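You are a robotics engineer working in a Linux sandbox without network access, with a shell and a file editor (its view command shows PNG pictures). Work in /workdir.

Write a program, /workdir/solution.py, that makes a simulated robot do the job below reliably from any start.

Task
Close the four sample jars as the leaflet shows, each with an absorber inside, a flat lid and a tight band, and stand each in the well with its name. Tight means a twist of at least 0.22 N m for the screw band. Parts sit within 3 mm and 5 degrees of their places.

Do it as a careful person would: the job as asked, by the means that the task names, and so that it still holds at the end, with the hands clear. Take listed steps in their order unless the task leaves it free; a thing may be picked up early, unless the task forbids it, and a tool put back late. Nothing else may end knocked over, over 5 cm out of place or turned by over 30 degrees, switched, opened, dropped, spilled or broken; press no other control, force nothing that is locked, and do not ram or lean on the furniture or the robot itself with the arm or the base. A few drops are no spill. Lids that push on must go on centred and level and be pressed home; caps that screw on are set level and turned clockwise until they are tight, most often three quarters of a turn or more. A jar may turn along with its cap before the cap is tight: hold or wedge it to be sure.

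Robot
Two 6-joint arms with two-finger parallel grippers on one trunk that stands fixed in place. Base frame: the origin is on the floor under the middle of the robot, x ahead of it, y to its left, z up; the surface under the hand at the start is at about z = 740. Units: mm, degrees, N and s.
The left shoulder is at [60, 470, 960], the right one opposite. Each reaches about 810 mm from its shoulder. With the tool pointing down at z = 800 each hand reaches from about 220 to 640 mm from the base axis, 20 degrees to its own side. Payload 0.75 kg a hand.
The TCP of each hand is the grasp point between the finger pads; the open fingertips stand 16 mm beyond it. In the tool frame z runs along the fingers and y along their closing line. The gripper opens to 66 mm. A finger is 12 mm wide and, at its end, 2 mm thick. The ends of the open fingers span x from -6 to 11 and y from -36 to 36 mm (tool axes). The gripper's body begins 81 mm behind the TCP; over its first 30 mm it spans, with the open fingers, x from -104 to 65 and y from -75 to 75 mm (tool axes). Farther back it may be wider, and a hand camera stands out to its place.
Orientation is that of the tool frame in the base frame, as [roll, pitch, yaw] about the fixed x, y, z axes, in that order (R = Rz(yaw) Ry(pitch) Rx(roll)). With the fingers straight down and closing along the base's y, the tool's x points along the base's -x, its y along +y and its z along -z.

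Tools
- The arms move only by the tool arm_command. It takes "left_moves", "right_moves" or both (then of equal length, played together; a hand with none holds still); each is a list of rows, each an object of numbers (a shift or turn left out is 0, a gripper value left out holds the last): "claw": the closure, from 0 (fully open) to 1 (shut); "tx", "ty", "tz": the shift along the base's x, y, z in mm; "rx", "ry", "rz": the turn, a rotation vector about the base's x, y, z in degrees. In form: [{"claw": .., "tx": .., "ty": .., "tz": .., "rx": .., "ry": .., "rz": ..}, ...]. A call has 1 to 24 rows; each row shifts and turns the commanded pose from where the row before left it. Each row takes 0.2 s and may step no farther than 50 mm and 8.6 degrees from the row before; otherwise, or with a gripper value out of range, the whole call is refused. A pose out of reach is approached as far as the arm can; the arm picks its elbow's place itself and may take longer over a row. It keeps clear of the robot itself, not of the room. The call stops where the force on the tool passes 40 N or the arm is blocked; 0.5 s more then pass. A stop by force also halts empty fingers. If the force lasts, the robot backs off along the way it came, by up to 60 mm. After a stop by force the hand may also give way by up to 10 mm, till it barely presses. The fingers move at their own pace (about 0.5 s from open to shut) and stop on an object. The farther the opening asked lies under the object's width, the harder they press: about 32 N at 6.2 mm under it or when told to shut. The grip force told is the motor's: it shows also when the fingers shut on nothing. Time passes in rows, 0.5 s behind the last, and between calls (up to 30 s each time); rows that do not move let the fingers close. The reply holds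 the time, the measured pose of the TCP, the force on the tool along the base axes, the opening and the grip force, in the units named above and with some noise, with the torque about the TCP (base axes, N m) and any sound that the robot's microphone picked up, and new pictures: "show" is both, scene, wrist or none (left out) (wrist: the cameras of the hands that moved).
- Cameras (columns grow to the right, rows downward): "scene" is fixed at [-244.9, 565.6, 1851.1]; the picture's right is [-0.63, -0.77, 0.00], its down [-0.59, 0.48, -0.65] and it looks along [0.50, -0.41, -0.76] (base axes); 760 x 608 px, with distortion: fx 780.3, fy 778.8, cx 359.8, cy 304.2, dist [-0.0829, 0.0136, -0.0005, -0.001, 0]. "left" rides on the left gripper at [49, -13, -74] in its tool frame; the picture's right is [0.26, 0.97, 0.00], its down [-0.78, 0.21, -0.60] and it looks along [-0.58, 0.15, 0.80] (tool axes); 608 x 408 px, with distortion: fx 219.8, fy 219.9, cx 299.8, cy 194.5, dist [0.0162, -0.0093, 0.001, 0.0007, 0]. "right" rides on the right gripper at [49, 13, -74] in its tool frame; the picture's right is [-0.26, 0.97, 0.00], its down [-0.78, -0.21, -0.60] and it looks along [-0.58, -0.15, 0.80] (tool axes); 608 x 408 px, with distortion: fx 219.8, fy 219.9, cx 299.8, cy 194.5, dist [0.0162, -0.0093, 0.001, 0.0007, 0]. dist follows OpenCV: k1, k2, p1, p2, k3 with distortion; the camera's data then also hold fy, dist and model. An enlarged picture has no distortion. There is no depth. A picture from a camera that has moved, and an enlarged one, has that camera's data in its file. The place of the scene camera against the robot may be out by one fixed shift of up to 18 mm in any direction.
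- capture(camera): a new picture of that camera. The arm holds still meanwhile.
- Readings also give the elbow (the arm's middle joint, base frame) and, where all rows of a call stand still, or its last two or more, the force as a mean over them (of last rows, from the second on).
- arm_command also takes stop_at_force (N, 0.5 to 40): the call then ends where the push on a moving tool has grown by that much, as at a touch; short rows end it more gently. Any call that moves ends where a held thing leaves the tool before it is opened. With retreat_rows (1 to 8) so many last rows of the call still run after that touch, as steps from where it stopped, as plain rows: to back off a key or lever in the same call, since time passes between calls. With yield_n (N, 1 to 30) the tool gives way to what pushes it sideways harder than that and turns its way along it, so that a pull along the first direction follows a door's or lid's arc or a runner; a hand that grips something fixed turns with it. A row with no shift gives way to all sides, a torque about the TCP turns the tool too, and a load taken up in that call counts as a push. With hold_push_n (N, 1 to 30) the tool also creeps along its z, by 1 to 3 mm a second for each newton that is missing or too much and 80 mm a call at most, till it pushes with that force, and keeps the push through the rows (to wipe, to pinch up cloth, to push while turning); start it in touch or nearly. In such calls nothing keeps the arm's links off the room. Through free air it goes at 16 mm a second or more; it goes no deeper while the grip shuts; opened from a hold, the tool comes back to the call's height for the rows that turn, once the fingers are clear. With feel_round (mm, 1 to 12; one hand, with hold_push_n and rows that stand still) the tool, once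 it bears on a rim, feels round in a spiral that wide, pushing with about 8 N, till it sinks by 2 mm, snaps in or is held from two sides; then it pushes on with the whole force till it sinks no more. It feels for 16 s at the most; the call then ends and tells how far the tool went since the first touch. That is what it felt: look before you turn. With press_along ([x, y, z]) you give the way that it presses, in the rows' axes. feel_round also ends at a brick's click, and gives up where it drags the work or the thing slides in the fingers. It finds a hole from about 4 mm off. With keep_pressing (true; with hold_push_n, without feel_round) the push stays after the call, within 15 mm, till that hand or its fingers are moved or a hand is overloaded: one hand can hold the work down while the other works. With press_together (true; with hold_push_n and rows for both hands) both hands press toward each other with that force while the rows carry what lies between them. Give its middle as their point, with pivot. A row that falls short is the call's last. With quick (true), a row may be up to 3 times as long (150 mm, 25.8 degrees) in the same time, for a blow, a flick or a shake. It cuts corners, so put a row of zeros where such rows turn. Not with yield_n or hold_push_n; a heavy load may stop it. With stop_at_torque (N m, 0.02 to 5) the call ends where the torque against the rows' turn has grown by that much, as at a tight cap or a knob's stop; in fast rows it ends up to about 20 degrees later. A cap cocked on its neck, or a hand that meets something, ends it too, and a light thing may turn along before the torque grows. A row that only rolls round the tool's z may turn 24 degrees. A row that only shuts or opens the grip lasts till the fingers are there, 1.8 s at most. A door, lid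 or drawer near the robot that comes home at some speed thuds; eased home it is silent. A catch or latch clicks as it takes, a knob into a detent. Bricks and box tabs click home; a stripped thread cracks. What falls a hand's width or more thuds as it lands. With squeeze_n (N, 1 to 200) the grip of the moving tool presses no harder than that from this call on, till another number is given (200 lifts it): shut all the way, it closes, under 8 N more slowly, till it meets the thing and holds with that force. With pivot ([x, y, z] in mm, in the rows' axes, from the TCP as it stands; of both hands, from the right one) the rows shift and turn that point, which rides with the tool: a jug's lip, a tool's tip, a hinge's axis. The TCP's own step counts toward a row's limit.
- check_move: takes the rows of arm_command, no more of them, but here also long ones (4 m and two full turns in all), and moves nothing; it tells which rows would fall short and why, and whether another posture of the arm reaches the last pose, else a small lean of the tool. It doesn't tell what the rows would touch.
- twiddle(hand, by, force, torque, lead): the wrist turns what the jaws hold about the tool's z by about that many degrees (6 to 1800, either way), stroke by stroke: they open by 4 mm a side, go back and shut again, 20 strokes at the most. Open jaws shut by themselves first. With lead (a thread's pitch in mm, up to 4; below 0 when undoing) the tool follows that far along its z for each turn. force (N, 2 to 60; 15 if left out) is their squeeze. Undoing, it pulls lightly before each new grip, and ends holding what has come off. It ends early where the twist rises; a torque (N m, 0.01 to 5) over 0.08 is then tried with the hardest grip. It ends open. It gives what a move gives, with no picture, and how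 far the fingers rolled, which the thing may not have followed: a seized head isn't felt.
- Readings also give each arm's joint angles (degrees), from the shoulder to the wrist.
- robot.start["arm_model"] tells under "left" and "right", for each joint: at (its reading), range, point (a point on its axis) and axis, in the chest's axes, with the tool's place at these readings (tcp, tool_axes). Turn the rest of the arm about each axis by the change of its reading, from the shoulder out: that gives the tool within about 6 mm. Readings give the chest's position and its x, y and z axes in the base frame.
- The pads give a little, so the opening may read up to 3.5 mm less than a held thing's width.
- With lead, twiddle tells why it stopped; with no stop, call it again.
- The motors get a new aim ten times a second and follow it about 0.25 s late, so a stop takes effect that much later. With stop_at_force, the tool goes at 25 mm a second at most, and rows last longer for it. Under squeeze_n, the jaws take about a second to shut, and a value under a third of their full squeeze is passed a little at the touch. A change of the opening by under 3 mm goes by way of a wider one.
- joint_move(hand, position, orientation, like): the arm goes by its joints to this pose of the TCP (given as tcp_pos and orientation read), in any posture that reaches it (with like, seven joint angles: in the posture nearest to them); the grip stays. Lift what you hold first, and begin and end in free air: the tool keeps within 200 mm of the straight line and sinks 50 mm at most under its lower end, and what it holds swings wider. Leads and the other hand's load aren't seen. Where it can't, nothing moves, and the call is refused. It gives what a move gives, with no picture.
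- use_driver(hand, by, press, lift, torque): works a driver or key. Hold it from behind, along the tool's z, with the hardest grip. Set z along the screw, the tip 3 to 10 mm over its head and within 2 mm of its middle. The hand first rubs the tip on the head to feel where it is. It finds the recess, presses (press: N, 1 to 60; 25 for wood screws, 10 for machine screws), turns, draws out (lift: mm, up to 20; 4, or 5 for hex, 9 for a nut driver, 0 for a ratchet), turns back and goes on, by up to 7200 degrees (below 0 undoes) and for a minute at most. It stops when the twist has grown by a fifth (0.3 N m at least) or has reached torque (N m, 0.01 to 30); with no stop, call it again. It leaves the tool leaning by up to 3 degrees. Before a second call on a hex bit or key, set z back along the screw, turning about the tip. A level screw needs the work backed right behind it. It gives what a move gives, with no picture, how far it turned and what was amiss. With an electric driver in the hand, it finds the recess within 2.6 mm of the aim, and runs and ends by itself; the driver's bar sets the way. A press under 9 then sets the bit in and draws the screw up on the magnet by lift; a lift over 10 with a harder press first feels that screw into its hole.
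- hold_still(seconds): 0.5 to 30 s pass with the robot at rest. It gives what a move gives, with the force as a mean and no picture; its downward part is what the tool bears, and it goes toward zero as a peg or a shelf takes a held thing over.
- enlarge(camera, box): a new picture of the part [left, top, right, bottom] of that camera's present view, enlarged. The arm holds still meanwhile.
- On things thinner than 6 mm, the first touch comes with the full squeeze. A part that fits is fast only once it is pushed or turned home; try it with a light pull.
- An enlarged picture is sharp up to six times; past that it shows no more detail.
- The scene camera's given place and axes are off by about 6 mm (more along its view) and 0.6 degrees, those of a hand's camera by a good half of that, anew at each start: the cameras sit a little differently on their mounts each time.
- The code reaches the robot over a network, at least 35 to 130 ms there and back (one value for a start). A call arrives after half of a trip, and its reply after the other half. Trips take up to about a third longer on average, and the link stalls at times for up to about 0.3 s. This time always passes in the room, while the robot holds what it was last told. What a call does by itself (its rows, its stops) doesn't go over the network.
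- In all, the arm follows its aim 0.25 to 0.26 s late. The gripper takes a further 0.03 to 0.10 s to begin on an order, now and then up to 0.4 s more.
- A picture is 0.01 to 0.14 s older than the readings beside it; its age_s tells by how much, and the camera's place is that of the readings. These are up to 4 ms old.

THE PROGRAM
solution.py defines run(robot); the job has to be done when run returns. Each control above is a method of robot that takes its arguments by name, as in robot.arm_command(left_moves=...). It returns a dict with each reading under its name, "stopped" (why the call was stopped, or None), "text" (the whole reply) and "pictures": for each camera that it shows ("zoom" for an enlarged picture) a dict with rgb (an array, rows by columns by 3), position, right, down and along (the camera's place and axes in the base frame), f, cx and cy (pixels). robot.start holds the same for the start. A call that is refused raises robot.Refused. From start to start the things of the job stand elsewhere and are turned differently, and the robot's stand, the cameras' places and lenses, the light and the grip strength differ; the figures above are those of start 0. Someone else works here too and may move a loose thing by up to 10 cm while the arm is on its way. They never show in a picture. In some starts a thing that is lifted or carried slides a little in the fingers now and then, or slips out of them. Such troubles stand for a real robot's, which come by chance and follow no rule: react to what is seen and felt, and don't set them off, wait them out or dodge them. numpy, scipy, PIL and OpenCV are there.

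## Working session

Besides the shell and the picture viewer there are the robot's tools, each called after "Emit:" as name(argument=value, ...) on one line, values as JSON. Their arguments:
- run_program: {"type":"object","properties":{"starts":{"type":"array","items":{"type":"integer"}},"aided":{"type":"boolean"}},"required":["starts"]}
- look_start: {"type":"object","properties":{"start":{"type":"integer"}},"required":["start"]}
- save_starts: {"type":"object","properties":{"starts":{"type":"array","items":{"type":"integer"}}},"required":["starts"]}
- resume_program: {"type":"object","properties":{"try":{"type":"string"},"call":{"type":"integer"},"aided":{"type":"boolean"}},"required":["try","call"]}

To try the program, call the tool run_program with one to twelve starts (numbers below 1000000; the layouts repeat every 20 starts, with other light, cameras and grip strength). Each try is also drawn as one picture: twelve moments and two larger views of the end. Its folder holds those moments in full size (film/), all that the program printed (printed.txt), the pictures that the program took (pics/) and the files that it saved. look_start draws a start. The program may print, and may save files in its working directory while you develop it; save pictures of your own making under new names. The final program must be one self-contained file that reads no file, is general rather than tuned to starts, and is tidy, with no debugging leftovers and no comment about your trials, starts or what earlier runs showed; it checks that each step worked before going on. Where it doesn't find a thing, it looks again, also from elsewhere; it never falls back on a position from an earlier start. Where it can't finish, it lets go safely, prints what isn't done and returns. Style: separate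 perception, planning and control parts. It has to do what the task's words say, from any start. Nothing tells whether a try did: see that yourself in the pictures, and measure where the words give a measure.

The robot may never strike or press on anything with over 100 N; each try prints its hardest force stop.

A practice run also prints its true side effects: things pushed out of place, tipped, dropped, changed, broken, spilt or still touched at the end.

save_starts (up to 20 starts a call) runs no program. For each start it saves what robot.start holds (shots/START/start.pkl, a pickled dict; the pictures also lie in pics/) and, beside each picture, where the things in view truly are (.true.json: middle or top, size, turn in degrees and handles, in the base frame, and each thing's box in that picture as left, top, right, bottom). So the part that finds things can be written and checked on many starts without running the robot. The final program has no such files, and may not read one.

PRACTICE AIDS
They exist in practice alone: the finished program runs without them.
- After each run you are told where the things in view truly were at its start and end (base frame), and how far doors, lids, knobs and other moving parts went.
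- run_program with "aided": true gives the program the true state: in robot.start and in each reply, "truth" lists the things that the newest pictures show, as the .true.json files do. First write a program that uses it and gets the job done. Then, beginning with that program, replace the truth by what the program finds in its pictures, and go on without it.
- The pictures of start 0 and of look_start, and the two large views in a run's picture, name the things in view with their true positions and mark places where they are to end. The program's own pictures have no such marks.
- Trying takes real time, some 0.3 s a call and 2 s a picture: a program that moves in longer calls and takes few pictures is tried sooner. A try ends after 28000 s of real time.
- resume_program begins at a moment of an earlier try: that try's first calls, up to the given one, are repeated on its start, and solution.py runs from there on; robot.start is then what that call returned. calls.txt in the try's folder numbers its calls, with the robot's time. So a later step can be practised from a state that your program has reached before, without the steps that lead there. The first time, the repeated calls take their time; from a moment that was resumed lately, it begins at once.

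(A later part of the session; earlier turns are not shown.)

```bash
cd /workdir; cat src/g_job.py
```

```text
RELEASE = {"jar": 0.0, "sachet": 40.0, "lid": 4.5, "band": 8.5}  # how far over its seat each kind is let go
SNUG, TIGHT = 0.15, 0.27  # N m: the twist at which a band is down on its lid, and the twist that it is given


class Missing(Setback):
    """A thing was looked for everywhere in vain."""


class Job:
    """The leaflet's steps, each with its check."""

    def __init__(self, robot):
        self.scout = Scout(robot)
        self.brought = {name: set() for name in WELLS}  # the kinds that were taken to each well

    def attempt(self, step, *arguments, tries=4):
        """Run a step until it goes through; tells whether it did."""
        for _ in range(tries):
            try:
                step(*arguments)
                return True
            except Setback as setback:
                print(f"Setback: {setback}.")
                self.recover()
                if isinstance(setback, Missing):
                    break
        return False

    def recover(self):
        """Get the working hand empty and into free air."""
        arm = self.scout.arms[self.scout.active or "left"]
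        for _ in range(3):
            try:
                if arm.held and arm.width > GRIPS[arm.held.kind].widths[0]:
                    arm.rise(30.0)
                    self.put_aside(arm)
                else:
                    lost, arm.held, place = arm.held, None, np.r_[arm.pose[:2, 3], BOARD_Z]
                    arm.grip(arm.opening)
                    arm.rise(40.0)
                    if lost:
                        self.scout.take_in(self.scout.look(arm, place, distance=320.0), 150.0)
                return
            except Setback as setback:
                print(f"Setback: {setback}.")

    # ---- picking up and putting down

    def choose(self, kind, name, goal):
        """An arm, and a loose thing of this kind, seen by it from close by, that is easy to take to goal."""
        scout = self.scout
        hands = sorted(HANDS, key=lambda hand: hand != HAND_FOR[kind])
        searches = [(hands[:1], (0, 0)), (hands, (-35, 30)), (hands, (30, -35))]
        while scout.known(kind, name) or searches:
            if not scout.known(kind, name):
                scout.survey(*searches.pop(0))
            options = []
            for hand in hands:
                if cheapest(options)[0] > 25:
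                    options += [(min(plan_grasp(scout.bodies[hand], scout.relief([thing.position, goal]), thing, goal)[0],
                                     30 + thing.apart(scout.arms[hand].chain.shoulder) / 100)
                                 + 20 * max(0, 0.85 - thing.quality), (hand, thing)) for thing in scout.known(kind, name)]
            if options:
                hand, thing = cheapest(options)[1]
                seen = scout.inspect(scout.use(hand), thing)
                if seen:
                    return scout.arms[hand], seen
        raise Missing(f"no {kind} is to be found")

    def pick(self, arm, thing, goal, lift=25.0):
        scout, grip = self.scout, GRIPS[thing.kind]
        relief = scout.relief([thing.position, goal])
        T = need(plan_grasp(arm.body, relief, thing, goal), f"no way to grasp the {thing.kind}")
        arm.travel(shifted(T, hover_height(thing) * thing.axis), scout.relief())
        if abs(arm.width - grip.opening) > 3:
            arm.grip(grip.opening)
        seen = refit(arm.look(thing.position, 45.0), thing, (3, 3, 1.5), 0.3 if thing.tilt < 4 else 2.0)
        if seen is None:
            raise Setback(f"the {thing.kind} is no longer where it was")
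        arm.approach(shifted(T, seen.position - thing.position), within=1.0, tall=grip.tall, back=3 * thing.axis)
        if not grip.widths[0] < arm.grip(0.0, squeeze_n=grip.squeeze) < grip.widths[1]:
            raise Setback(f"the fingers missed the {thing.kind}")
        arm.held = seen.at(inv(arm.pose) @ seen.pose)
        arm.held.pose[1, 3] = 0.0
        arm.rise(lift)
        scout.loose = [old for old in scout.loose if old is not thing]

    def check_hold(self, arm):
        """Make sure that the thing is still held, and see how it now lies in the fingers."""
        held = arm.held
        if held.kind != "sachet" and arm.width > GRIPS[held.kind].widths[0]:
            held = find_held(arm.look(apply(arm.pose, held.position - 8 * held.axis), 50.0), arm.pose, held)
        if held is None or arm.width < GRIPS[held.kind].widths[0]:
            raise Setback(f"the {arm.held.kind} is not in the fingers as it should be")
        arm.held = held

    def bring_over(self, arm, goal, height):
        """Carry the held thing to height above goal; gives the tool pose for letting go at goal."""
        relief = self.scout.relief([goal])
        T = need(plan_release(arm.body, relief, arm.held, goal), f"no way to put the {arm.held.kind} down")
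        arm.travel(shifted(T, height * UP), self.scout.relief())
        self.check_hold(arm)
        if angle_between((arm.pose @ carried_frame(arm.held))[:3, 2], UP) > 2.5:
            arm.slide(shifted(levelled(T, arm.held, goal), height * UP))
            self.check_hold(arm)
        return levelled(T, arm.held, goal)

    def let_go(self, arm):
        width, arm.held = min(OPEN, arm.width + 9), None
        arm.grip(width)
        arm.rise(35.0)

    def put_aside(self, arm, spot=None):
        if spot is None:
            spot = need(plan_parking(arm.body, self.scout.relief(), arm.held.at(arm.pose)), "no free spot")
        thing = arm.held.at(pose(spot))
        arm.approach(self.bring_over(arm, spot + UP, 20.0), within=3.0, tall=1.0)
        self.let_go(arm)
        self.scout.note(thing, True)

    # ---- the holder

    def clear_way(self, place):
        scout = self.scout
        for _ in range(8):
            things = in_the_way(scout.table, scout.holder, place, scout.loose)
            if not things:
                return
            arm = scout.use(HAND_FOR[things[0].kind])
            seen = scout.inspect(arm, things[0])
            if seen and in_the_way(scout.table, scout.holder, place, [seen]):
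                barred = corridor(scout.table, scout.holder, place, 20.0)
                spot = need(plan_parking(arm.body, scout.relief([seen.position]), seen, barred), "no free spot")
                self.pick(arm, seen, spot)
                self.put_aside(arm, spot)
        raise Setback("the holder's way is not clear")

    def fetch_holder(self):
        """Draw the holder to where both hands can work at all its wells."""
        scout = self.scout
        place = plan_working_place(scout.bodies, scout.table, scout.holder, scout.loose)
        if place is scout.holder:
            return
        for _ in range(4):
            self.clear_way(place)
            arm = scout.use("left")
            view = scout.look(arm, (place + scout.holder)[:3, 3] / 2 - (40, 0, 0), distance=320.0)
            scout.refit_holder(view, 30.0)
            scout.take_in(view, 220.0)
            if not in_the_way(scout.table, scout.holder, place, scout.loose):
                break
        scout.look_at_holder(arm)
        shift = (place - scout.holder)[:3, 3]
        T = need(plan_drag(arm.body, scout.relief(holder=False), scout.holder, shift), "no way to grasp the holder")
        arm.grip(52.0)
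        arm.travel(shifted(T, 25 * UP), scout.relief())
        arm.approach(T, within=2.0, tall=1.5)
        if not 27 < arm.grip(0.0, squeeze_n=200) < 37:
            raise Setback("the fingers missed the holder")
        arm.slide(shifted(T, shift), step=6.0, learn=False)
        scout.holder = place
        arm.grip(50.0)
        arm.rise(35.0)
        scout.look_at_holder(arm)
        if reach_cost(scout.bodies, scout.holder) > reach_cost(scout.bodies, place) + 2.5:
            raise Setback("the holder is not yet in reach")

    def return_holder(self):
        scout, arm = self.scout, self.scout.use("left")
        arm.grip(OPEN)
        for _ in range(6):
            scout.look_at_holder(arm)
            if norm((scout.holder - scout.home)[:2, 3]) < 22:
                return
            relief = scout.relief()
            start, end = need(plan_push(arm.body, relief, scout.holder, scout.home), "no way to push the holder")
            arm.travel(start, relief)
            arm.slide(end, step=5.0, learn=False)
            way = (end - start)[:3, 3]
            arm.slide(shifted(end, -8 * unit(way)), learn=False)
            arm.rise(30.0)
            scout.set_holder(shifted(scout.holder, way - 10 * unit(way)))
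        raise Setback("the holder is not back in its place")

    # ---- the leaflet's steps

    def topmost(self, arm, name, kinds):
        """What tops a well, among those of these kinds that were taken there."""
        kinds = [kind for kind in kinds if kind in self.brought[name]]
        return self.scout.examine(arm, name, kinds) if kinds else None

    def release_point(self, name, kind):
        return self.scout.seat(name, kind) + RELEASE[kind] * UP

    def stand_jar(self, name):
        scout, arm = self.scout, self.scout.use("left")
        jar = self.topmost(arm, name, ["jar"])
        if scout.sits_well(name, jar, "jar"):
            return
        scout.stacks[name].clear()
        if jar is None:
            arm, jar = self.choose("jar", name, scout.seat(name, "jar"))
        self.pick(arm, jar, scout.seat(name, "jar"))
        T = self.bring_over(arm, scout.seat(name, "jar"), 32.0)
        arm.slide(shifted(T, 25 * UP), step=3.0)
        self.brought[name].add("jar")
        self.insert(arm, name)
        scout.stacks[name]["jar"] = arm.held.at(pose(scout.seat(name, "jar")))
        self.let_go(arm)
        if not scout.sits_well(name, scout.examine(arm, name, ["jar"]), "jar"):
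            raise Setback(f"the {name} jar does not stand in its well")

    def insert(self, arm, name):
        """Let the held jar down into its well from just above it."""
        scout = self.scout
        for _ in range(4):
            self.check_hold(arm)
            fit = scout.glance(arm)
            mouth = well(fit.pose if fit else scout.holder, name)
            foot, top = apply(arm.held.pose, [0, 0, -arm.held.below]), arm.pose
            if not arm.sink(foot, mouth - 4 * UP):
                arm.feel_round(3.0)
            depth = mouth[2] - apply(arm.pose, foot)[2]
            if depth > 3:
                if arm.aim_known:
                    arm.slide(shifted(arm.pose, (depth - 16.5) * UP), step=2.0, learn=False)
                if mouth[2] - apply(arm.pose, foot)[2] > 12:
                    return
            arm.rise(max(depth, 0) + 12.0)
            arm.slide(levelled(top, arm.held, mouth + (arm.held.below + 7) * UP), step=4.0)
        raise Setback(f"the {name} jar does not go into its well")

    def has_sachet(self, name):
        scout = self.scout
        return "sachet" in self.brought[name] and covered_filling(scout.look_in(scout.use("left"), name, -8),
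                                                                  scout.stacks[name]["jar"]) > 150

    def add_sachet(self, name):
        if self.has_sachet(name):
            return
        goal = self.release_point(name, "sachet")
        arm, sachet = self.choose("sachet", None, goal)
        self.pick(arm, sachet, goal)
        self.bring_over(arm, goal, 25.0)
        self.scout.glance(arm)
        now = self.release_point(name, "sachet")
        goal = now if norm((now - goal)[:2]) > 2 else (now + goal) / 2
        arm.approach(levelled(arm.pose, arm.held, goal), carried_frame(arm.held)[:3, 3], 0.8, 1.5)
        self.brought[name].add("sachet")
        self.let_go(arm)
        if not self.has_sachet(name):
            raise Setback(f"no sachet lies in the {name} jar")

    def lay_on(self, arm, thing, name):
        """Fetch a lid or band, or lift one that lies askew, and let it go just over its seat."""
        scout, kind, under = self.scout, thing.kind, UNDER[thing.kind]
        self.pick(arm, thing, self.release_point(name, kind), 30.0)
        if not scout.sits_well(name, scout.examine(arm, name, [under]), under):
            raise Setback(f"the {name} jar is not ready for its {kind}")
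        goal = self.release_point(name, kind)
        self.bring_over(arm, goal, 16.0)
        if kind == "band":
            lid = scout.stacks[name]["lid"]
            lid = fit_thing(arm.past_load(arm.look(lid.position, 50.0)), lid, 2.5, (3, 3, 2), 0.2)
            if lid.quality > 0.6:
                goal[:2] += 0.7 * (lid.position - goal)[:2]
        point, T = apply(arm.held.pose, [0, 0, -arm.held.below]), levelled(arm.pose, arm.held, goal)
        arm.approach(T, point, 0.3, 0.8)
        for depth in (1.5, 3.0, 4.5) if kind == "band" else ():  # its skirt goes over the lid before it is let go
            arm.trim(point, apply(T, point) - depth * UP, 0.3, 3, 0.7)
            if apply(arm.pose, point)[2] > apply(T, point)[2] - depth + 1.5:
                break
        self.brought[name].add(kind)
        self.let_go(arm)

    def cover(self, name, kinds):
        """Build up a jar to the first of these kinds. The left hand, which can stand upright there, mends what lies askew."""
        scout, arm = self.scout, self.scout.use("right")
        for _ in range(7):
            top, doubted = self.topmost(arm, name, kinds), False
            if top and arm.hand == "right" and not scout.sits_well(name, top, top.kind):
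                arm, doubted = scout.use("left"), top.kind == "lid"  # a lid's slight tilt does not show from every side
                top = self.topmost(arm, name, kinds)
            if top is None:
                raise Setback(f"the {name} jar is not ready for its {kinds[0]}")
            if top.kind == "jar" and not scout.sits_well(name, top, "jar"):
                self.stand_jar(name)
            elif top.kind != "jar" and (doubted or not scout.sits_well(name, top, top.kind)):
                self.lay_on(arm, scout.stacks[name].pop(top.kind), name)
            elif top.kind == kinds[0]:
                return
            else:
                kind = kinds[kinds.index(top.kind) - 1]
                arm, thing = self.choose(kind, None, self.release_point(name, kind))
                self.lay_on(arm, thing, name)
        raise Setback(f"the {kinds[0]} does not sit level on the {name} jar")

    def add_lid(self, name):
        self.cover(name, ["lid", "jar"])

    def add_band(self, name):
        self.cover(name, ["band", "lid", "jar"])

    def tighten(self, name):
        """Turn the band clockwise, stroke by stroke, until it has gone down its thread and holds against the twist.

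        The hand bears down meanwhile, so that the jar is held on the well's floor and does not turn along."""
        scout, arm = self.scout, self.scout.use("left")
        band, snug, tight, push = scout.examine(arm, name, ["band"]), False, False, 18.0
        arm.grip(OPEN)
        for _ in range(8):
            if not scout.sits_well(name, band, "band"):
                raise Setback(f"no band sits level on the {name} jar")
            R = tool_axes(bearing(arm.body, band.position)) @ rot_z(-135)
            arm.travel(pose(band.position + 29 * UP, R), scout.relief())
            band = refit(arm.look(band.position, 45.0), band, (3, 3, 3), 1.0)
            if band is None:
                break
            down = scout.seat(name, "band")[2] - band.position[2]
            if tight and down > 2.2 and scout.sits_well(name, band, "band"):
                return
            arm.approach(pose(band.position + 6.5 * UP, R), within=0.6, tall=0.8)
            if not 56.3 < arm.grip(0.0, squeeze_n=200) < 60.5:
                raise Setback("the fingers missed the band")
            if down > (2.2 if snug else 3.4):
                tight, push = arm.screw(72.0, 4.0, push, TIGHT), min(push + 2, 22.0)
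            else:
                snug = arm.screw(280.0, 8.0, 11.0, TIGHT if snug else SNUG)
            arm.grip(OPEN)
            arm.rise(40.0)
        raise Setback(f"the band on the {name} jar is not tight")

    def work(self):
        """Do the job; gives what is left undone."""
        scout = self.scout
        if not (self.attempt(scout.calibrate, tries=2) and self.attempt(scout.survey, tries=2)):
            return ["everything: the holder was not found"]
        self.attempt(self.fetch_holder)
        undone = {}
        for step, hand, words in ((self.stand_jar, "left", "is not in its well"), (self.add_sachet, "left", "has no absorber"),
                                  (self.add_lid, "right", "has no lid"), (self.add_band, "right", "has no band"),
                                  (self.tighten, "left", "is not tight")):
            shoulder = scout.arms[hand].chain.shoulder
            self.attempt(lambda: scout.look_at_holder(scout.use(hand)))
            for name in sorted(WELLS, key=lambda name: -norm(well(scout.holder, name) - shoulder)):
                if name not in undone and not self.attempt(step, name):
                    undone[name] = f"the {name} jar {words}"
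        if not self.attempt(self.return_holder):
            undone["holder"] = "the holder is not back in its place"
        return list(undone.values())


def run(robot):
    job = Job(robot)
    undone = job.work()
    for hand in HANDS:
        job.attempt(job.scout.rest, hand)
    print("Not done: " + "; ".join(undone) + "." if undone else "All four jars are closed and stand in their wells.")
```

```bash
cd /workdir; cat src/f_scout.py src/d_planning.py
```

```text
# ============================================================================= job

HAND_FOR = {"jar": "left", "sachet": "left", "lid": "right", "band": "right"}
UNDER = {"sachet": "jar", "lid": "jar", "band": "lid"}
SURVEY = {"left": [(310, 90), (600, 110), (600, 410), (440, 410), (290, 410)],
          "right": [(290, -290), (440, -110), (600, -290), (440, -340)]}


def need(option, trouble):
    """The choice of a (cost, choice) pair, if there is a usable one."""
    if not np.isfinite(option[0]):
        raise Setback(trouble)
    return option[1]


class Scout:
    """Knows where things are, and takes the hands' cameras to look."""

    def __init__(self, robot):
        self.arms = {hand: Arm(robot, hand, Body(robot.start, hand)) for hand in HANDS}
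        self.bodies = {hand: arm.body for hand, arm in self.arms.items()}
        self.table, self.holder, self.home = Table(), None, None
        self.loose, self.stacks = [], {name: {} for name in WELLS}
        self.active = None

    def relief(self, leave_out=(), holder=True):
        """The heights of all, bar the things that stand at these points."""
        things = self.loose + [thing for stack in self.stacks.values() for thing in stack.values()]
        things = [thing for thing in things if all(thing.apart(point) > 10 for point in leave_out)]
        return Relief(self.table, self.holder if holder else None, things)

    def use(self, hand):
        """That arm, with the other one out of its way."""
        if self.active not in (None, hand):
            self.rest(self.active)
        self.active = hand
        return self.arms[hand]

    def rest(self, hand):
        arm = self.arms[hand]
        arm.travel(pose(arm.chain.shoulder * [0, 1, 0] + [330, 0, 1000], tool_axes(0)), self.relief())

    def look(self, arm, target, half=None, distance=180.0, lean=0.0, turn=0.0):
        relief, heading = self.relief(), bearing(arm.body, target) + turn
        T = need(plan_view(arm.body, relief, target, distance, lean, heading, arm.held), "no place to look from")
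        arm.travel(T, relief)
        return arm.past_load(arm.look(target, half))

    def calibrate(self):
        calibration = Calibration(self.bodies)
        for hand, arm in self.arms.items():
            self.rest(hand)
            for turn in range(0, 100, 25):
                view = arm.look(apply(arm.pose, [0, 0, TIP_Z]), 45.0)
                view.free[:] = 1
                tips = find_fingertips(view, arm.pose, arm.width)
                if tips is not None:
                    calibration.add_fingertips(hand, view, tips)
                    break
                arm.move(arm.pose @ pose((0, 0, 10), rot_z(25)))
        calibration.solve()
        near, yaws = self.search_holder(4.0).position, range(0, 360, 6)
        for hand in HANDS:
            arm, tilt = self.use(hand), 4.0
            for T in calibration_views(arm.body, np.r_[near[:2], HOLDER_Z], 6):
                arm.travel(T, self.relief())
                view = arm.look()
                fit = find_holder(view, near, 20 * tilt, yaws, tilt) or find_holder(view, near, 130.0, tilt=4.0)
                if fit:
                    calibration.add_holder(hand, arm.q, view, fit, norm((fit.position - near)[:2]) > 10 * tilt)
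                    calibration.solve()
                    self.holder, tilt = calibration.holder(), 2.0
                    near, yaws = self.holder[:3, 3], calibration.places[-1][2] + np.array([-8, 0, 8])
            if sum(sighting[0] == hand for sighting in calibration.sightings) < 4:
                raise Setback(f"the {hand} camera saw too little of the holder")
        self.home = self.holder

    def search_holder(self, tilt):
        arm = self.use("left")
        for x, y in ((480, 70), (400, 70), (540, 0), (540, 170)):
            target = np.array([x, y, HOLDER_Z])
            fit = find_holder(self.look(arm, target, distance=340.0), target, 140.0, tilt=tilt)
            if fit:
                return fit
        raise Setback("the holder is not to be seen")

    def refit_holder(self, view, radius):
        """Bring the holder's place up to date from a picture that should show it within radius."""
        tops = [max(stack.values(), key=lambda thing: thing.top) for stack in self.stacks.values() if stack]
        fit = refit_loaded(view, self.holder, tops, radius)
        if fit:
            self.set_holder(pose(fit.position, rot_z(azimuth(fit.pose[:3, 0]))))
        return fit

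    def glance(self, arm):
        """Bring the holder's place up to date from where the hand is."""
        return self.refit_holder(arm.past_load(arm.look()), 10.0)

    def set_holder(self, holder):
        for stack in self.stacks.values():
            stack.update({kind: thing.at(holder @ inv(self.holder) @ thing.pose) for kind, thing in stack.items()})
        self.holder = holder

    def look_at_holder(self, arm):
        for turn, radius in ((0, 40.0), (40, 70.0), (-40, 120.0)):
            view = self.look(arm, self.holder[:3, 3], distance=210 + radius, turn=turn)
            if self.refit_holder(view, radius):
                return view
        raise Setback("the holder is not where it was")

    def look_in(self, arm, name, lean, turn=0.0):
        return self.look(arm, well(self.holder, name) + 34 * UP, 55.0, 170.0, lean, turn)

    def examine(self, arm, name, kinds):
        """What tops a well, as this hand sees it: a thing of the first of these kinds that is there, or None."""
        stack = self.stacks[name]
        for turn in (0, 45, -45):
            view = self.look_in(arm, name, 15 if "band" in kinds else 0, turn)
            self.glance(arm)
            for rank, kind in enumerate(kinds):
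                thing = find_seated(view, kind, well(self.holder, name), name)
                if thing:
                    self.stacks[name] = {under: stack[under] for under in stack if under not in kinds[:rank]} | {kind: thing}
                    return thing
            if turn == 0:
                self.look_at_holder(arm)

    def seat(self, name, kind):
        """Where a thing of this kind belongs, going by what it comes to lie on."""
        under = self.stacks[name].get(UNDER.get(kind))
        mouth = well(self.holder, name)
        return np.r_[(under.position if under else mouth)[:2], mouth[2] + SEATED.get(kind, 0.0)]

    def sits_well(self, name, thing, kind):
        """Whether what tops a well is of this kind and lies level at its height."""
        return bool(thing and thing.kind == kind and thing.tilt < 2.8 and thing.position[2] < self.seat(name, kind)[2] + 3)

    def note(self, thing, sure):
        """Enter a loose thing in the list, in place of an earlier or worse sighting of it."""
        same = [old for old in self.loose if old.kind == thing.kind and old.name == thing.name
                and (thing.name or old.apart(thing.position) < 25)]
        if sure or all(old.quality < thing.quality or old.apart(thing.position) > 35 for old in same):
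            self.loose = [old for old in self.loose if old not in same] + [thing]

    def may_be(self, thing):
        """Whether a loose thing can be what and where it seems to be."""
        jars = [jar for jar in self.loose if jar.kind == "jar" and thing.kind != "jar"]
        others = jars + [old for old in self.loose if thing.kind == "sachet" and old.kind != "sachet"]
        others += [old for old in self.loose if (thing.kind, old.kind) == ("lid", "band") and old.quality > thing.quality - 0.1]
        others += [jar for stack in self.stacks.values() for jar in stack.values()]
        cell = self.table.cells(thing.position)
        return (self.table.heights[cell] < BOARD_Z + 15 and all(old.apart(thing.position) > 40 for old in others)
                and not self.table.hull(holder_corners(self.holder))[cell]
                and not (thing.kind == "jar" and self.stacks[thing.name])
                and (thing.kind != "sachet" or self.table.boards[cell]))

    def take_in(self, view, radius=300.0):
        """Note all loose things that a wide picture shows."""
        x, y = view.camera[:2, 3] + (40, 0)
        found = spot_jars(view, np.array([x, y, 781.0]), radius)
        found += find_bands(view, np.array([x, y, 762.0]), radius)
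        found += find_lids(view, np.array([x, y, 768.3]), radius, STANDING["lid"][:1])
        found += [mark.at(shifted(mark.pose, 8 * UP)) for mark in spot_sachets(view, np.array([x, y, 760.0]), radius)]
        for thing in found:
            if self.may_be(thing):
                self.note(thing, False)

    def survey(self, hands=HANDS, shift=(0, 0)):
        views = []
        for hand in hands:
            arm = self.use(hand)
            for point in SURVEY[hand]:
                target, side = np.r_[np.add(point, shift), 750.0], np.sign(arm.chain.shoulder[1])
                views.append(self.look(arm, target, distance=340.0, turn=-15 * side - bearing(arm.body, target)))
        if not self.table.boards.any():
            for view in views:
                self.table.add(view)
            self.table.read(self.holder)
        for view in views:
            self.take_in(view)

    def known(self, kind, name=None):
        return [thing for thing in self.loose if thing.kind == kind and thing.name == name]

    def inspect(self, arm, thing):
        """A close look at a loose thing. If it is not there, the neighbourhood is looked over instead."""
        lean = {"jar": 0, "lid": 0, "band": 15, "sachet": 20}[thing.kind]
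        facing = wrap(azimuth(-thing.pose[:3, 0]) - bearing(arm.body, thing.position)) if thing.kind == "sachet" else 0
        for turn in (0, 30):
            view = self.look(arm, thing.position, 60.0, lean=lean, turn=facing + turn)
            seen = find_near(view, thing.kind, thing.position, 30.0, thing.name)
            if seen:
                break
        self.loose = [old for old in self.loose if old is not thing]
        if seen:
            self.note(seen, True)
        else:
            self.take_in(self.look(arm, thing.position, distance=320.0))
            self.loose = [old for old in self.loose if old.kind != thing.kind or old.apart(thing.position) > 20]
        return seen


# ======================================================================== planning

GAZE = (300.0, 100.0)  # the middle of what a hand's camera sees clear of the fingers
GAZE_PAST = (300.0, 58.0)  # the same, clear of a held lid or band as well
OPEN = 66.0
TRANSIT_Z = 838.0  # above everything that stands on the table, bar the leaflet

# How each kind is held: the opening before, the squeeze, the height on the thing that meets which depth of
# the tool and within how much, the openings that show a good hold, and the leans against its axis to choose from.
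Grip = namedtuple("Grip", "opening squeeze height depth tall widths leans")
GRIPS = {"jar": Grip(OPEN, 200, 2.7, 9.0, 2.0, (48.5, 58.5), range(-32, 33, 8)),
         "sachet": Grip(40.0, 10, 1.0, 11.0, 1.2, (20.0, 29.0), range(20, 36, 5)),
         "lid": Grip(OPEN, 10, -1.0, 13.3, 0.6, (47.0, 54.0), range(-8, 41, 6)),
         "band": Grip(OPEN, 25, -4.0, 12.0, 1.0, (55.0, 60.5), range(-8, 41, 6))}
# A sachet is let go on a slant, so that it falls flat; this is its pose about the point that is aimed.
SLANT = pose(R=rot([0, 35, 0])) @ pose([0, 0, 8])


def hand_points(opening):
    """Points on the outside of the fingers and of the gripper's body, in the tool frame."""
    sections = [(16, -4, 10.5, 2.5), (8, -5.5, 12, 6), (-5, -9.5, 14, 11), (-20, -14, 17, 18), (-40, -20, 23, 45)]
    fingers = [[x, side * (opening / 2 + y), z] for z, front, back, thickness in sections
               for x in np.linspace(front, back, 3) for y in np.linspace(0, thickness, 3) for side in (-1, 1)]
    return np.array(fingers + [[x, y, -81] for x in np.linspace(-104, 65, 7) for y in np.linspace(-75, 75, 7)])


OPEN_HAND = hand_points(OPEN)


def well(holder, name):
    return apply(holder, [*WELLS[name], 0])


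def holder_corners(holder, margin=0.0):
    return apply(holder, [[x * (HOLDER_SIZE[0] / 2 + margin), y * (HOLDER_SIZE[1] / 2 + margin), 0]
                          for x in (-1, 1) for y in (-1, 1)])


class Relief:
    """The height of whatever stands on each spot of the table."""

    def __init__(self, table, holder, things):
        self.table, self.heights = table, table.heights.copy()
        solids = [(thing.hull(), thing.top) for thing in things]
        for corners, top in solids + ([] if holder is None else [(holder_corners(holder), HOLDER_Z)]):
            under = table.hull(corners)
            self.heights[under] = np.maximum(self.heights[under], top)
        self.close, self.wide = (cv2.dilate(self.heights, table.disc(margin)) for margin in (2.1, 8.1))

    def room(self, points, heights=None):
        """How far the lowest of these points is above what lies under or beside it."""
        return (points[:, 2] - (self.wide if heights is None else heights)[self.table.cells(points)]).min()

    def crowding(self, points):
        """A cost for coming near things; infinite for running into them."""
        room = self.room(points, self.close)
        return np.inf if room < -2 else max(0, 2 - room) + min(max(0, -self.room(points)), 10) / 6


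def strain(body, T):
    """How awkward the arm's posture is at T; infinite where it should not go."""
    if body.chain.span(T) > 596:
        return np.inf
    q = body.joints(T)
    room = np.minimum(q - body.chain.limits[:, 0], body.chain.limits[:, 1] - q)
    if q[4] < 14 or room.min() < 6 or abs(q[3]) > 100:
        return np.inf
    return (max(0, 55 - q[2]) / 15) ** 2 + (max(0, 40 - q[4]) / 20) ** 2 + (q[3] / 90) ** 2 + (q[5] / 150) ** 2


def cheapest(options):
    """The first of least cost among (cost, choice) pairs."""
    return min(options, key=lambda option: option[0], default=(np.inf, None))


def bearing(body, point):
    return azimuth(point - body.chain.shoulder)


def drawn_in(body, T, span=592.0):
    """T, moved toward the shoulder if its wrist would be farther from it than span."""
    wrist = apply(T, body.chain.wrist_in_tool) - body.chain.shoulder
    excess = norm(wrist[:2]) - math.sqrt(max(span ** 2 - wrist[2] ** 2, 300.0 ** 2))
    return shifted(T, -max(excess, 0) * np.r_[unit(wrist[:2]), 0])


def plan_route(body, relief, start, goal, solid):
    """Poses over start and goal, and any between, that take the tool's solid points clear of all."""
    def raised(T, floor):
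        lift = floor - apply(T, solid)[:, 2].min()
        return drawn_in(body, shifted(T, lift * UP)) if lift > 0 else T

    def shortfall(route):
        joints = [body.joints(T) for T in route]
        points = np.vstack([apply(body.tool(a + f * (b - a)), solid) for a, b in zip(joints, joints[1:])
                            for f in np.linspace(0.1, 0.9, 7)])
        return max(0, TRANSIT_Z - 6 - points[:, 2].min(), 8 - relief.room(points))

    options = []
    for floor in TRANSIT_Z + np.array([0, 20, 45]):
        first, last = raised(start, floor), raised(goal, floor)
        hub = raised(drawn_in(body, body.tool((body.joints(first) + body.joints(last)) / 2), 460.0), floor + 20)
        for route in ([first, last], [first, hub, last]):
            options.append((shortfall(route), route))
            if options[-1][0] == 0:
                return route
    return cheapest(options)[1]


def gazing(body, target, R, distance, pixel=GAZE):
    """The tool pose with axes R whose camera sees target at that pixel and distance."""
    ray = unit(np.r_[(pixel - body.lens.centre) / body.lens.focal, 1])
    return pose(target - R @ apply(body.mount, ray * distance), R)


def plan_view(body, relief, target, distance, lean, heading, held=None):
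    """A tool pose for a clear look at target, as near this lean and heading as the arm likes."""
    options, solid = [], np.vstack([OPEN_HAND] + ([held.hull()] if held else []))
    for turn in range(-90, 91, 30):
        for more in range(-24, 41, 8):
            T = gazing(body, target, tool_axes(heading + turn, lean + more), distance, GAZE_PAST if held else GAZE)
            sight = target + np.outer([45, 60, 75, 90], unit(apply(T, body.mount[:3, 3]) - target))
            if relief.room(apply(T, solid)) > 10:
                options.append(((more / 10) ** 2 + (turn / 70) ** 2 + 4 * (relief.room(sight) < 0) + strain(body, T), T))
    return cheapest(options)


def calibration_views(body, holder, count):
    """Views of the holder with the joints set as differently as may be."""
    found = []
    for distance in (230, 300):
        for turn in (-70, -35, 0, 35, 70):
            for lean in (-10, 10, 30, 50):
                for side in (-25, 0, 25):
                    R = rot_z(bearing(body, holder)) @ rot([side, 0, 0]) @ tool_axes(0, lean) @ rot_z(turn)
                    T = gazing(body, holder, R, distance)
                    points = apply(T, OPEN_HAND)
                    if points[:, 2].min() > 870 and points[:, 0].max() < holder[0] + 160 and strain(body, T) < 2.5:
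                        found.append((body.joints(T) * [2, 1, 1, 0.7, 1, 0.5], T))
    chosen = [min(found, key=lambda f: strain(body, f[1]))]
    while len(chosen) < count:
        chosen.append(max(found, key=lambda f: min(norm(f[0] - c[0]) for c in chosen)))
    route = [chosen.pop(0)]
    while chosen:
        route.append(chosen.pop(int(np.argmin([norm(c[0] - route[-1][0]) for c in chosen]))))
    return [T for _, T in route]


def grasp_pose(thing, heading, lean):
    grip, R = GRIPS[thing.kind], thing.pose[:3, :3] @ tool_axes(heading, lean)
    return pose(apply(thing.pose, [0, 0, grip.height]) - R @ [PAD_X, 0, grip.depth], R)


def hover_height(thing):
    """How far a grasp must be drawn back for the fingertips to be well clear of the thing."""
    return 18.0 + thing.above - GRIPS[thing.kind].height


def carried_frame(held):
    """The frame, in the tool's, that is to be level over the goal when a held thing is let go."""
    return held.pose @ inv(SLANT) if held.kind == "sachet" else held.pose


def levelled(T, held, goal):
    """The tool pose near T that has the held thing level at goal."""
    frame = carried_frame(held)
    R = rot_between((T @ frame)[:3, 2], UP) @ T[:3, :3]
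    return pose(goal - R @ frame[:3, 3], R)


def plan_release(body, relief, held, goal):
    """The best tool pose in which to let a held thing go at goal."""
    hand, options = hand_points(GRIPS[held.kind].opening), []
    for spin in range(0, 360, 15):
        T = pose(goal, rot_z(spin)) @ inv(carried_frame(held))
        cost = strain(body, T) if body.chain.span(shifted(T, 25 * UP)) < 596 else np.inf
        if np.isfinite(cost):
            options.append((cost + relief.crowding(apply(T, hand)), T))
    return cheapest(options)


def plan_grasp(body, relief, thing, goal):
    """The best grasp of a thing from which it can be let go at goal."""
    grip, hand, options = GRIPS[thing.kind], hand_points(GRIPS[thing.kind].opening), []
    back, sideways = hover_height(thing) * thing.axis, 0.3 if thing.tilt > 14 else 0.05
    for lean in grip.leans:
        held = thing.at(inv(grasp_pose(thing, 180, lean)) @ thing.pose)
        later = plan_release(body, relief, held, goal)[0] + (0 if thing.kind == "sachet" else (lean / 30) ** 2)
        for heading in ([180] if thing.kind == "sachet" else range(0, 360, 15)) if np.isfinite(later) else []:
            T = grasp_pose(thing, heading, lean)
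            points = apply(T, hand)
            cost = relief.crowding(np.vstack([points, points + back / 2, points + back]))
            if np.isfinite(cost) and body.chain.span(shifted(T, back)) < 596:
                options.append((later + cost + strain(body, T) + (T[2, 1] / sideways) ** 2, T))
    return cheapest(options)


def corridor(table, holder, place, margin):
    """The cells that the holder sweeps on its way to place."""
    return table.hull(np.vstack([holder_corners(holder, margin), holder_corners(place, margin)]))


def in_the_way(table, holder, place, things):
    """The things that the holder would meet, or that would be hard to grasp beside it afterwards."""
    swept = corridor(table, holder, place, 0.0) | corridor(table, shifted(holder, 0.3 * (place - holder)[:3, 3]), place, 16.0)
    return [thing for thing in things if thing.kind != "sachet" and swept[table.cells(thing.hull())].any()]


def reach_cost(bodies, holder):
    """How hard it is for the left hand to stand upright over each well, and the right to lean over it."""
    left, right = (max(norm((well(holder, name) - bodies[hand].chain.shoulder)[:2]) for name in WELLS) for hand in HANDS)
    return np.inf if left > 582 or right > 715 else (max(0, left - 550) / 14) ** 2 + (max(0, right - 675) / 18) ** 2


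def plan_working_place(bodies, table, holder, things):
    """Where the holder should stand for both hands to reach its wells."""
    options = [(reach_cost(bodies, holder), holder)]
    for x in range(340, 451, 10):
        for y in range(20, 131, 10):
            place = pose((x, y, holder[2, 3]), holder[:3, :3])
            cost = reach_cost(bodies, place) + 1 + norm((place - holder)[:2, 3]) / 100 + (max(0, 385 - x) / 20) ** 2
            if cost < cheapest(options)[0]:
                cost += 0.03 * (corridor(table, holder, place, 7.0) & table.boards).sum()
                options.append((cost + 0.4 * len(in_the_way(table, holder, place, things)), place))
    return cheapest(options)[1]


def plan_drag(body, relief, holder, shift):
    """A grasp of the wood between two wells by which to draw the holder along."""
    hand, options = hand_points(52.0), []
    for pair in (("tomato", "spinach"), ("pumpkin", "beet"), ("tomato", "pumpkin"), ("spinach", "beet")):
        a, b = (well(holder, name) for name in pair)
        middle = (a + b) / 2 - 2 * UP
        askew = angle_between(middle - holder[:3, 3], shift)
        for heading in azimuth(a - b) + np.array([-90, 90]):
            for lean in range(0, 31, 10):
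                R = tool_axes(heading, lean)
                T = pose(middle - R @ [PAD_X, 0, 9], R)
                cost = sum(strain(body, shifted(T, way)) for way in (30 * UP, shift)) / 2
                cost += sum(relief.crowding(apply(shifted(T, f * shift), hand)) for f in (0, 0.5, 1))
                options.append((cost + (askew / 60) ** 2 + (lean / 30) ** 2, T))
    return cheapest(options)


def plan_push(body, relief, holder, home):
    """Where to set both open fingertips against a side of the holder, and how to move them, to bring it nearer home."""
    way, options = (home - holder)[:3, 3] * [1, 1, 0], []
    for axis in (0, 1):
        inward = holder[:3, axis] * np.sign(holder[:3, axis] @ way)
        along = rot_z(np.clip(angle_about(UP, inward, way), -18, 18)) @ inward
        shift = along * min(along @ way, 80.0)
        touch = holder[:3, 3] - along * (HOLDER_SIZE[axis] / 2 + 4.5) / (along @ inward) - 9 * UP
        for lean in range(0, 31, 5):
            R = tool_axes(azimuth(inward), lean)
            T = pose(touch - 10 * inward - R @ [0, 0, TIP_Z], R)
            end = shifted(T, 10 * inward + shift)
            cost = strain(body, T) + strain(body, end) + relief.crowding(apply(T, OPEN_HAND)) + ((lean - 12) / 12) ** 2
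            options.append((cost + norm(way - shift) / 5, (T, end)))
    return cheapest(options)


def plan_parking(body, relief, thing, barred=None):
    """A free, flat spot in easy reach, as the point where the thing's origin will be."""
    table, options = relief.table, []
    highest = cv2.dilate(relief.heights, np.ones((51, 51)))
    allowed = True if barred is None else cv2.dilate(barred.astype(np.uint8), np.ones((45, 45))) == 0
    for surface, z in ((table.wood, TABLE_Z), (table.boards, BOARD_Z)):
        flat = cv2.blur(surface.astype(np.float32), (39, 39)) > 0.97
        free = flat & (highest <= z + 0.1) & allowed
        for x, y in table.xy[::8, ::8][free[::8, ::8]]:
            reach = norm((x, y) - body.chain.shoulder[:2])
            if 300 < reach < 540:
                spot = np.array([x, y, z + thing.below])
                options.append((thing.apart(spot) / 200 + ((reach - 450) / 80) ** 2, spot))
    return cheapest(options)
```

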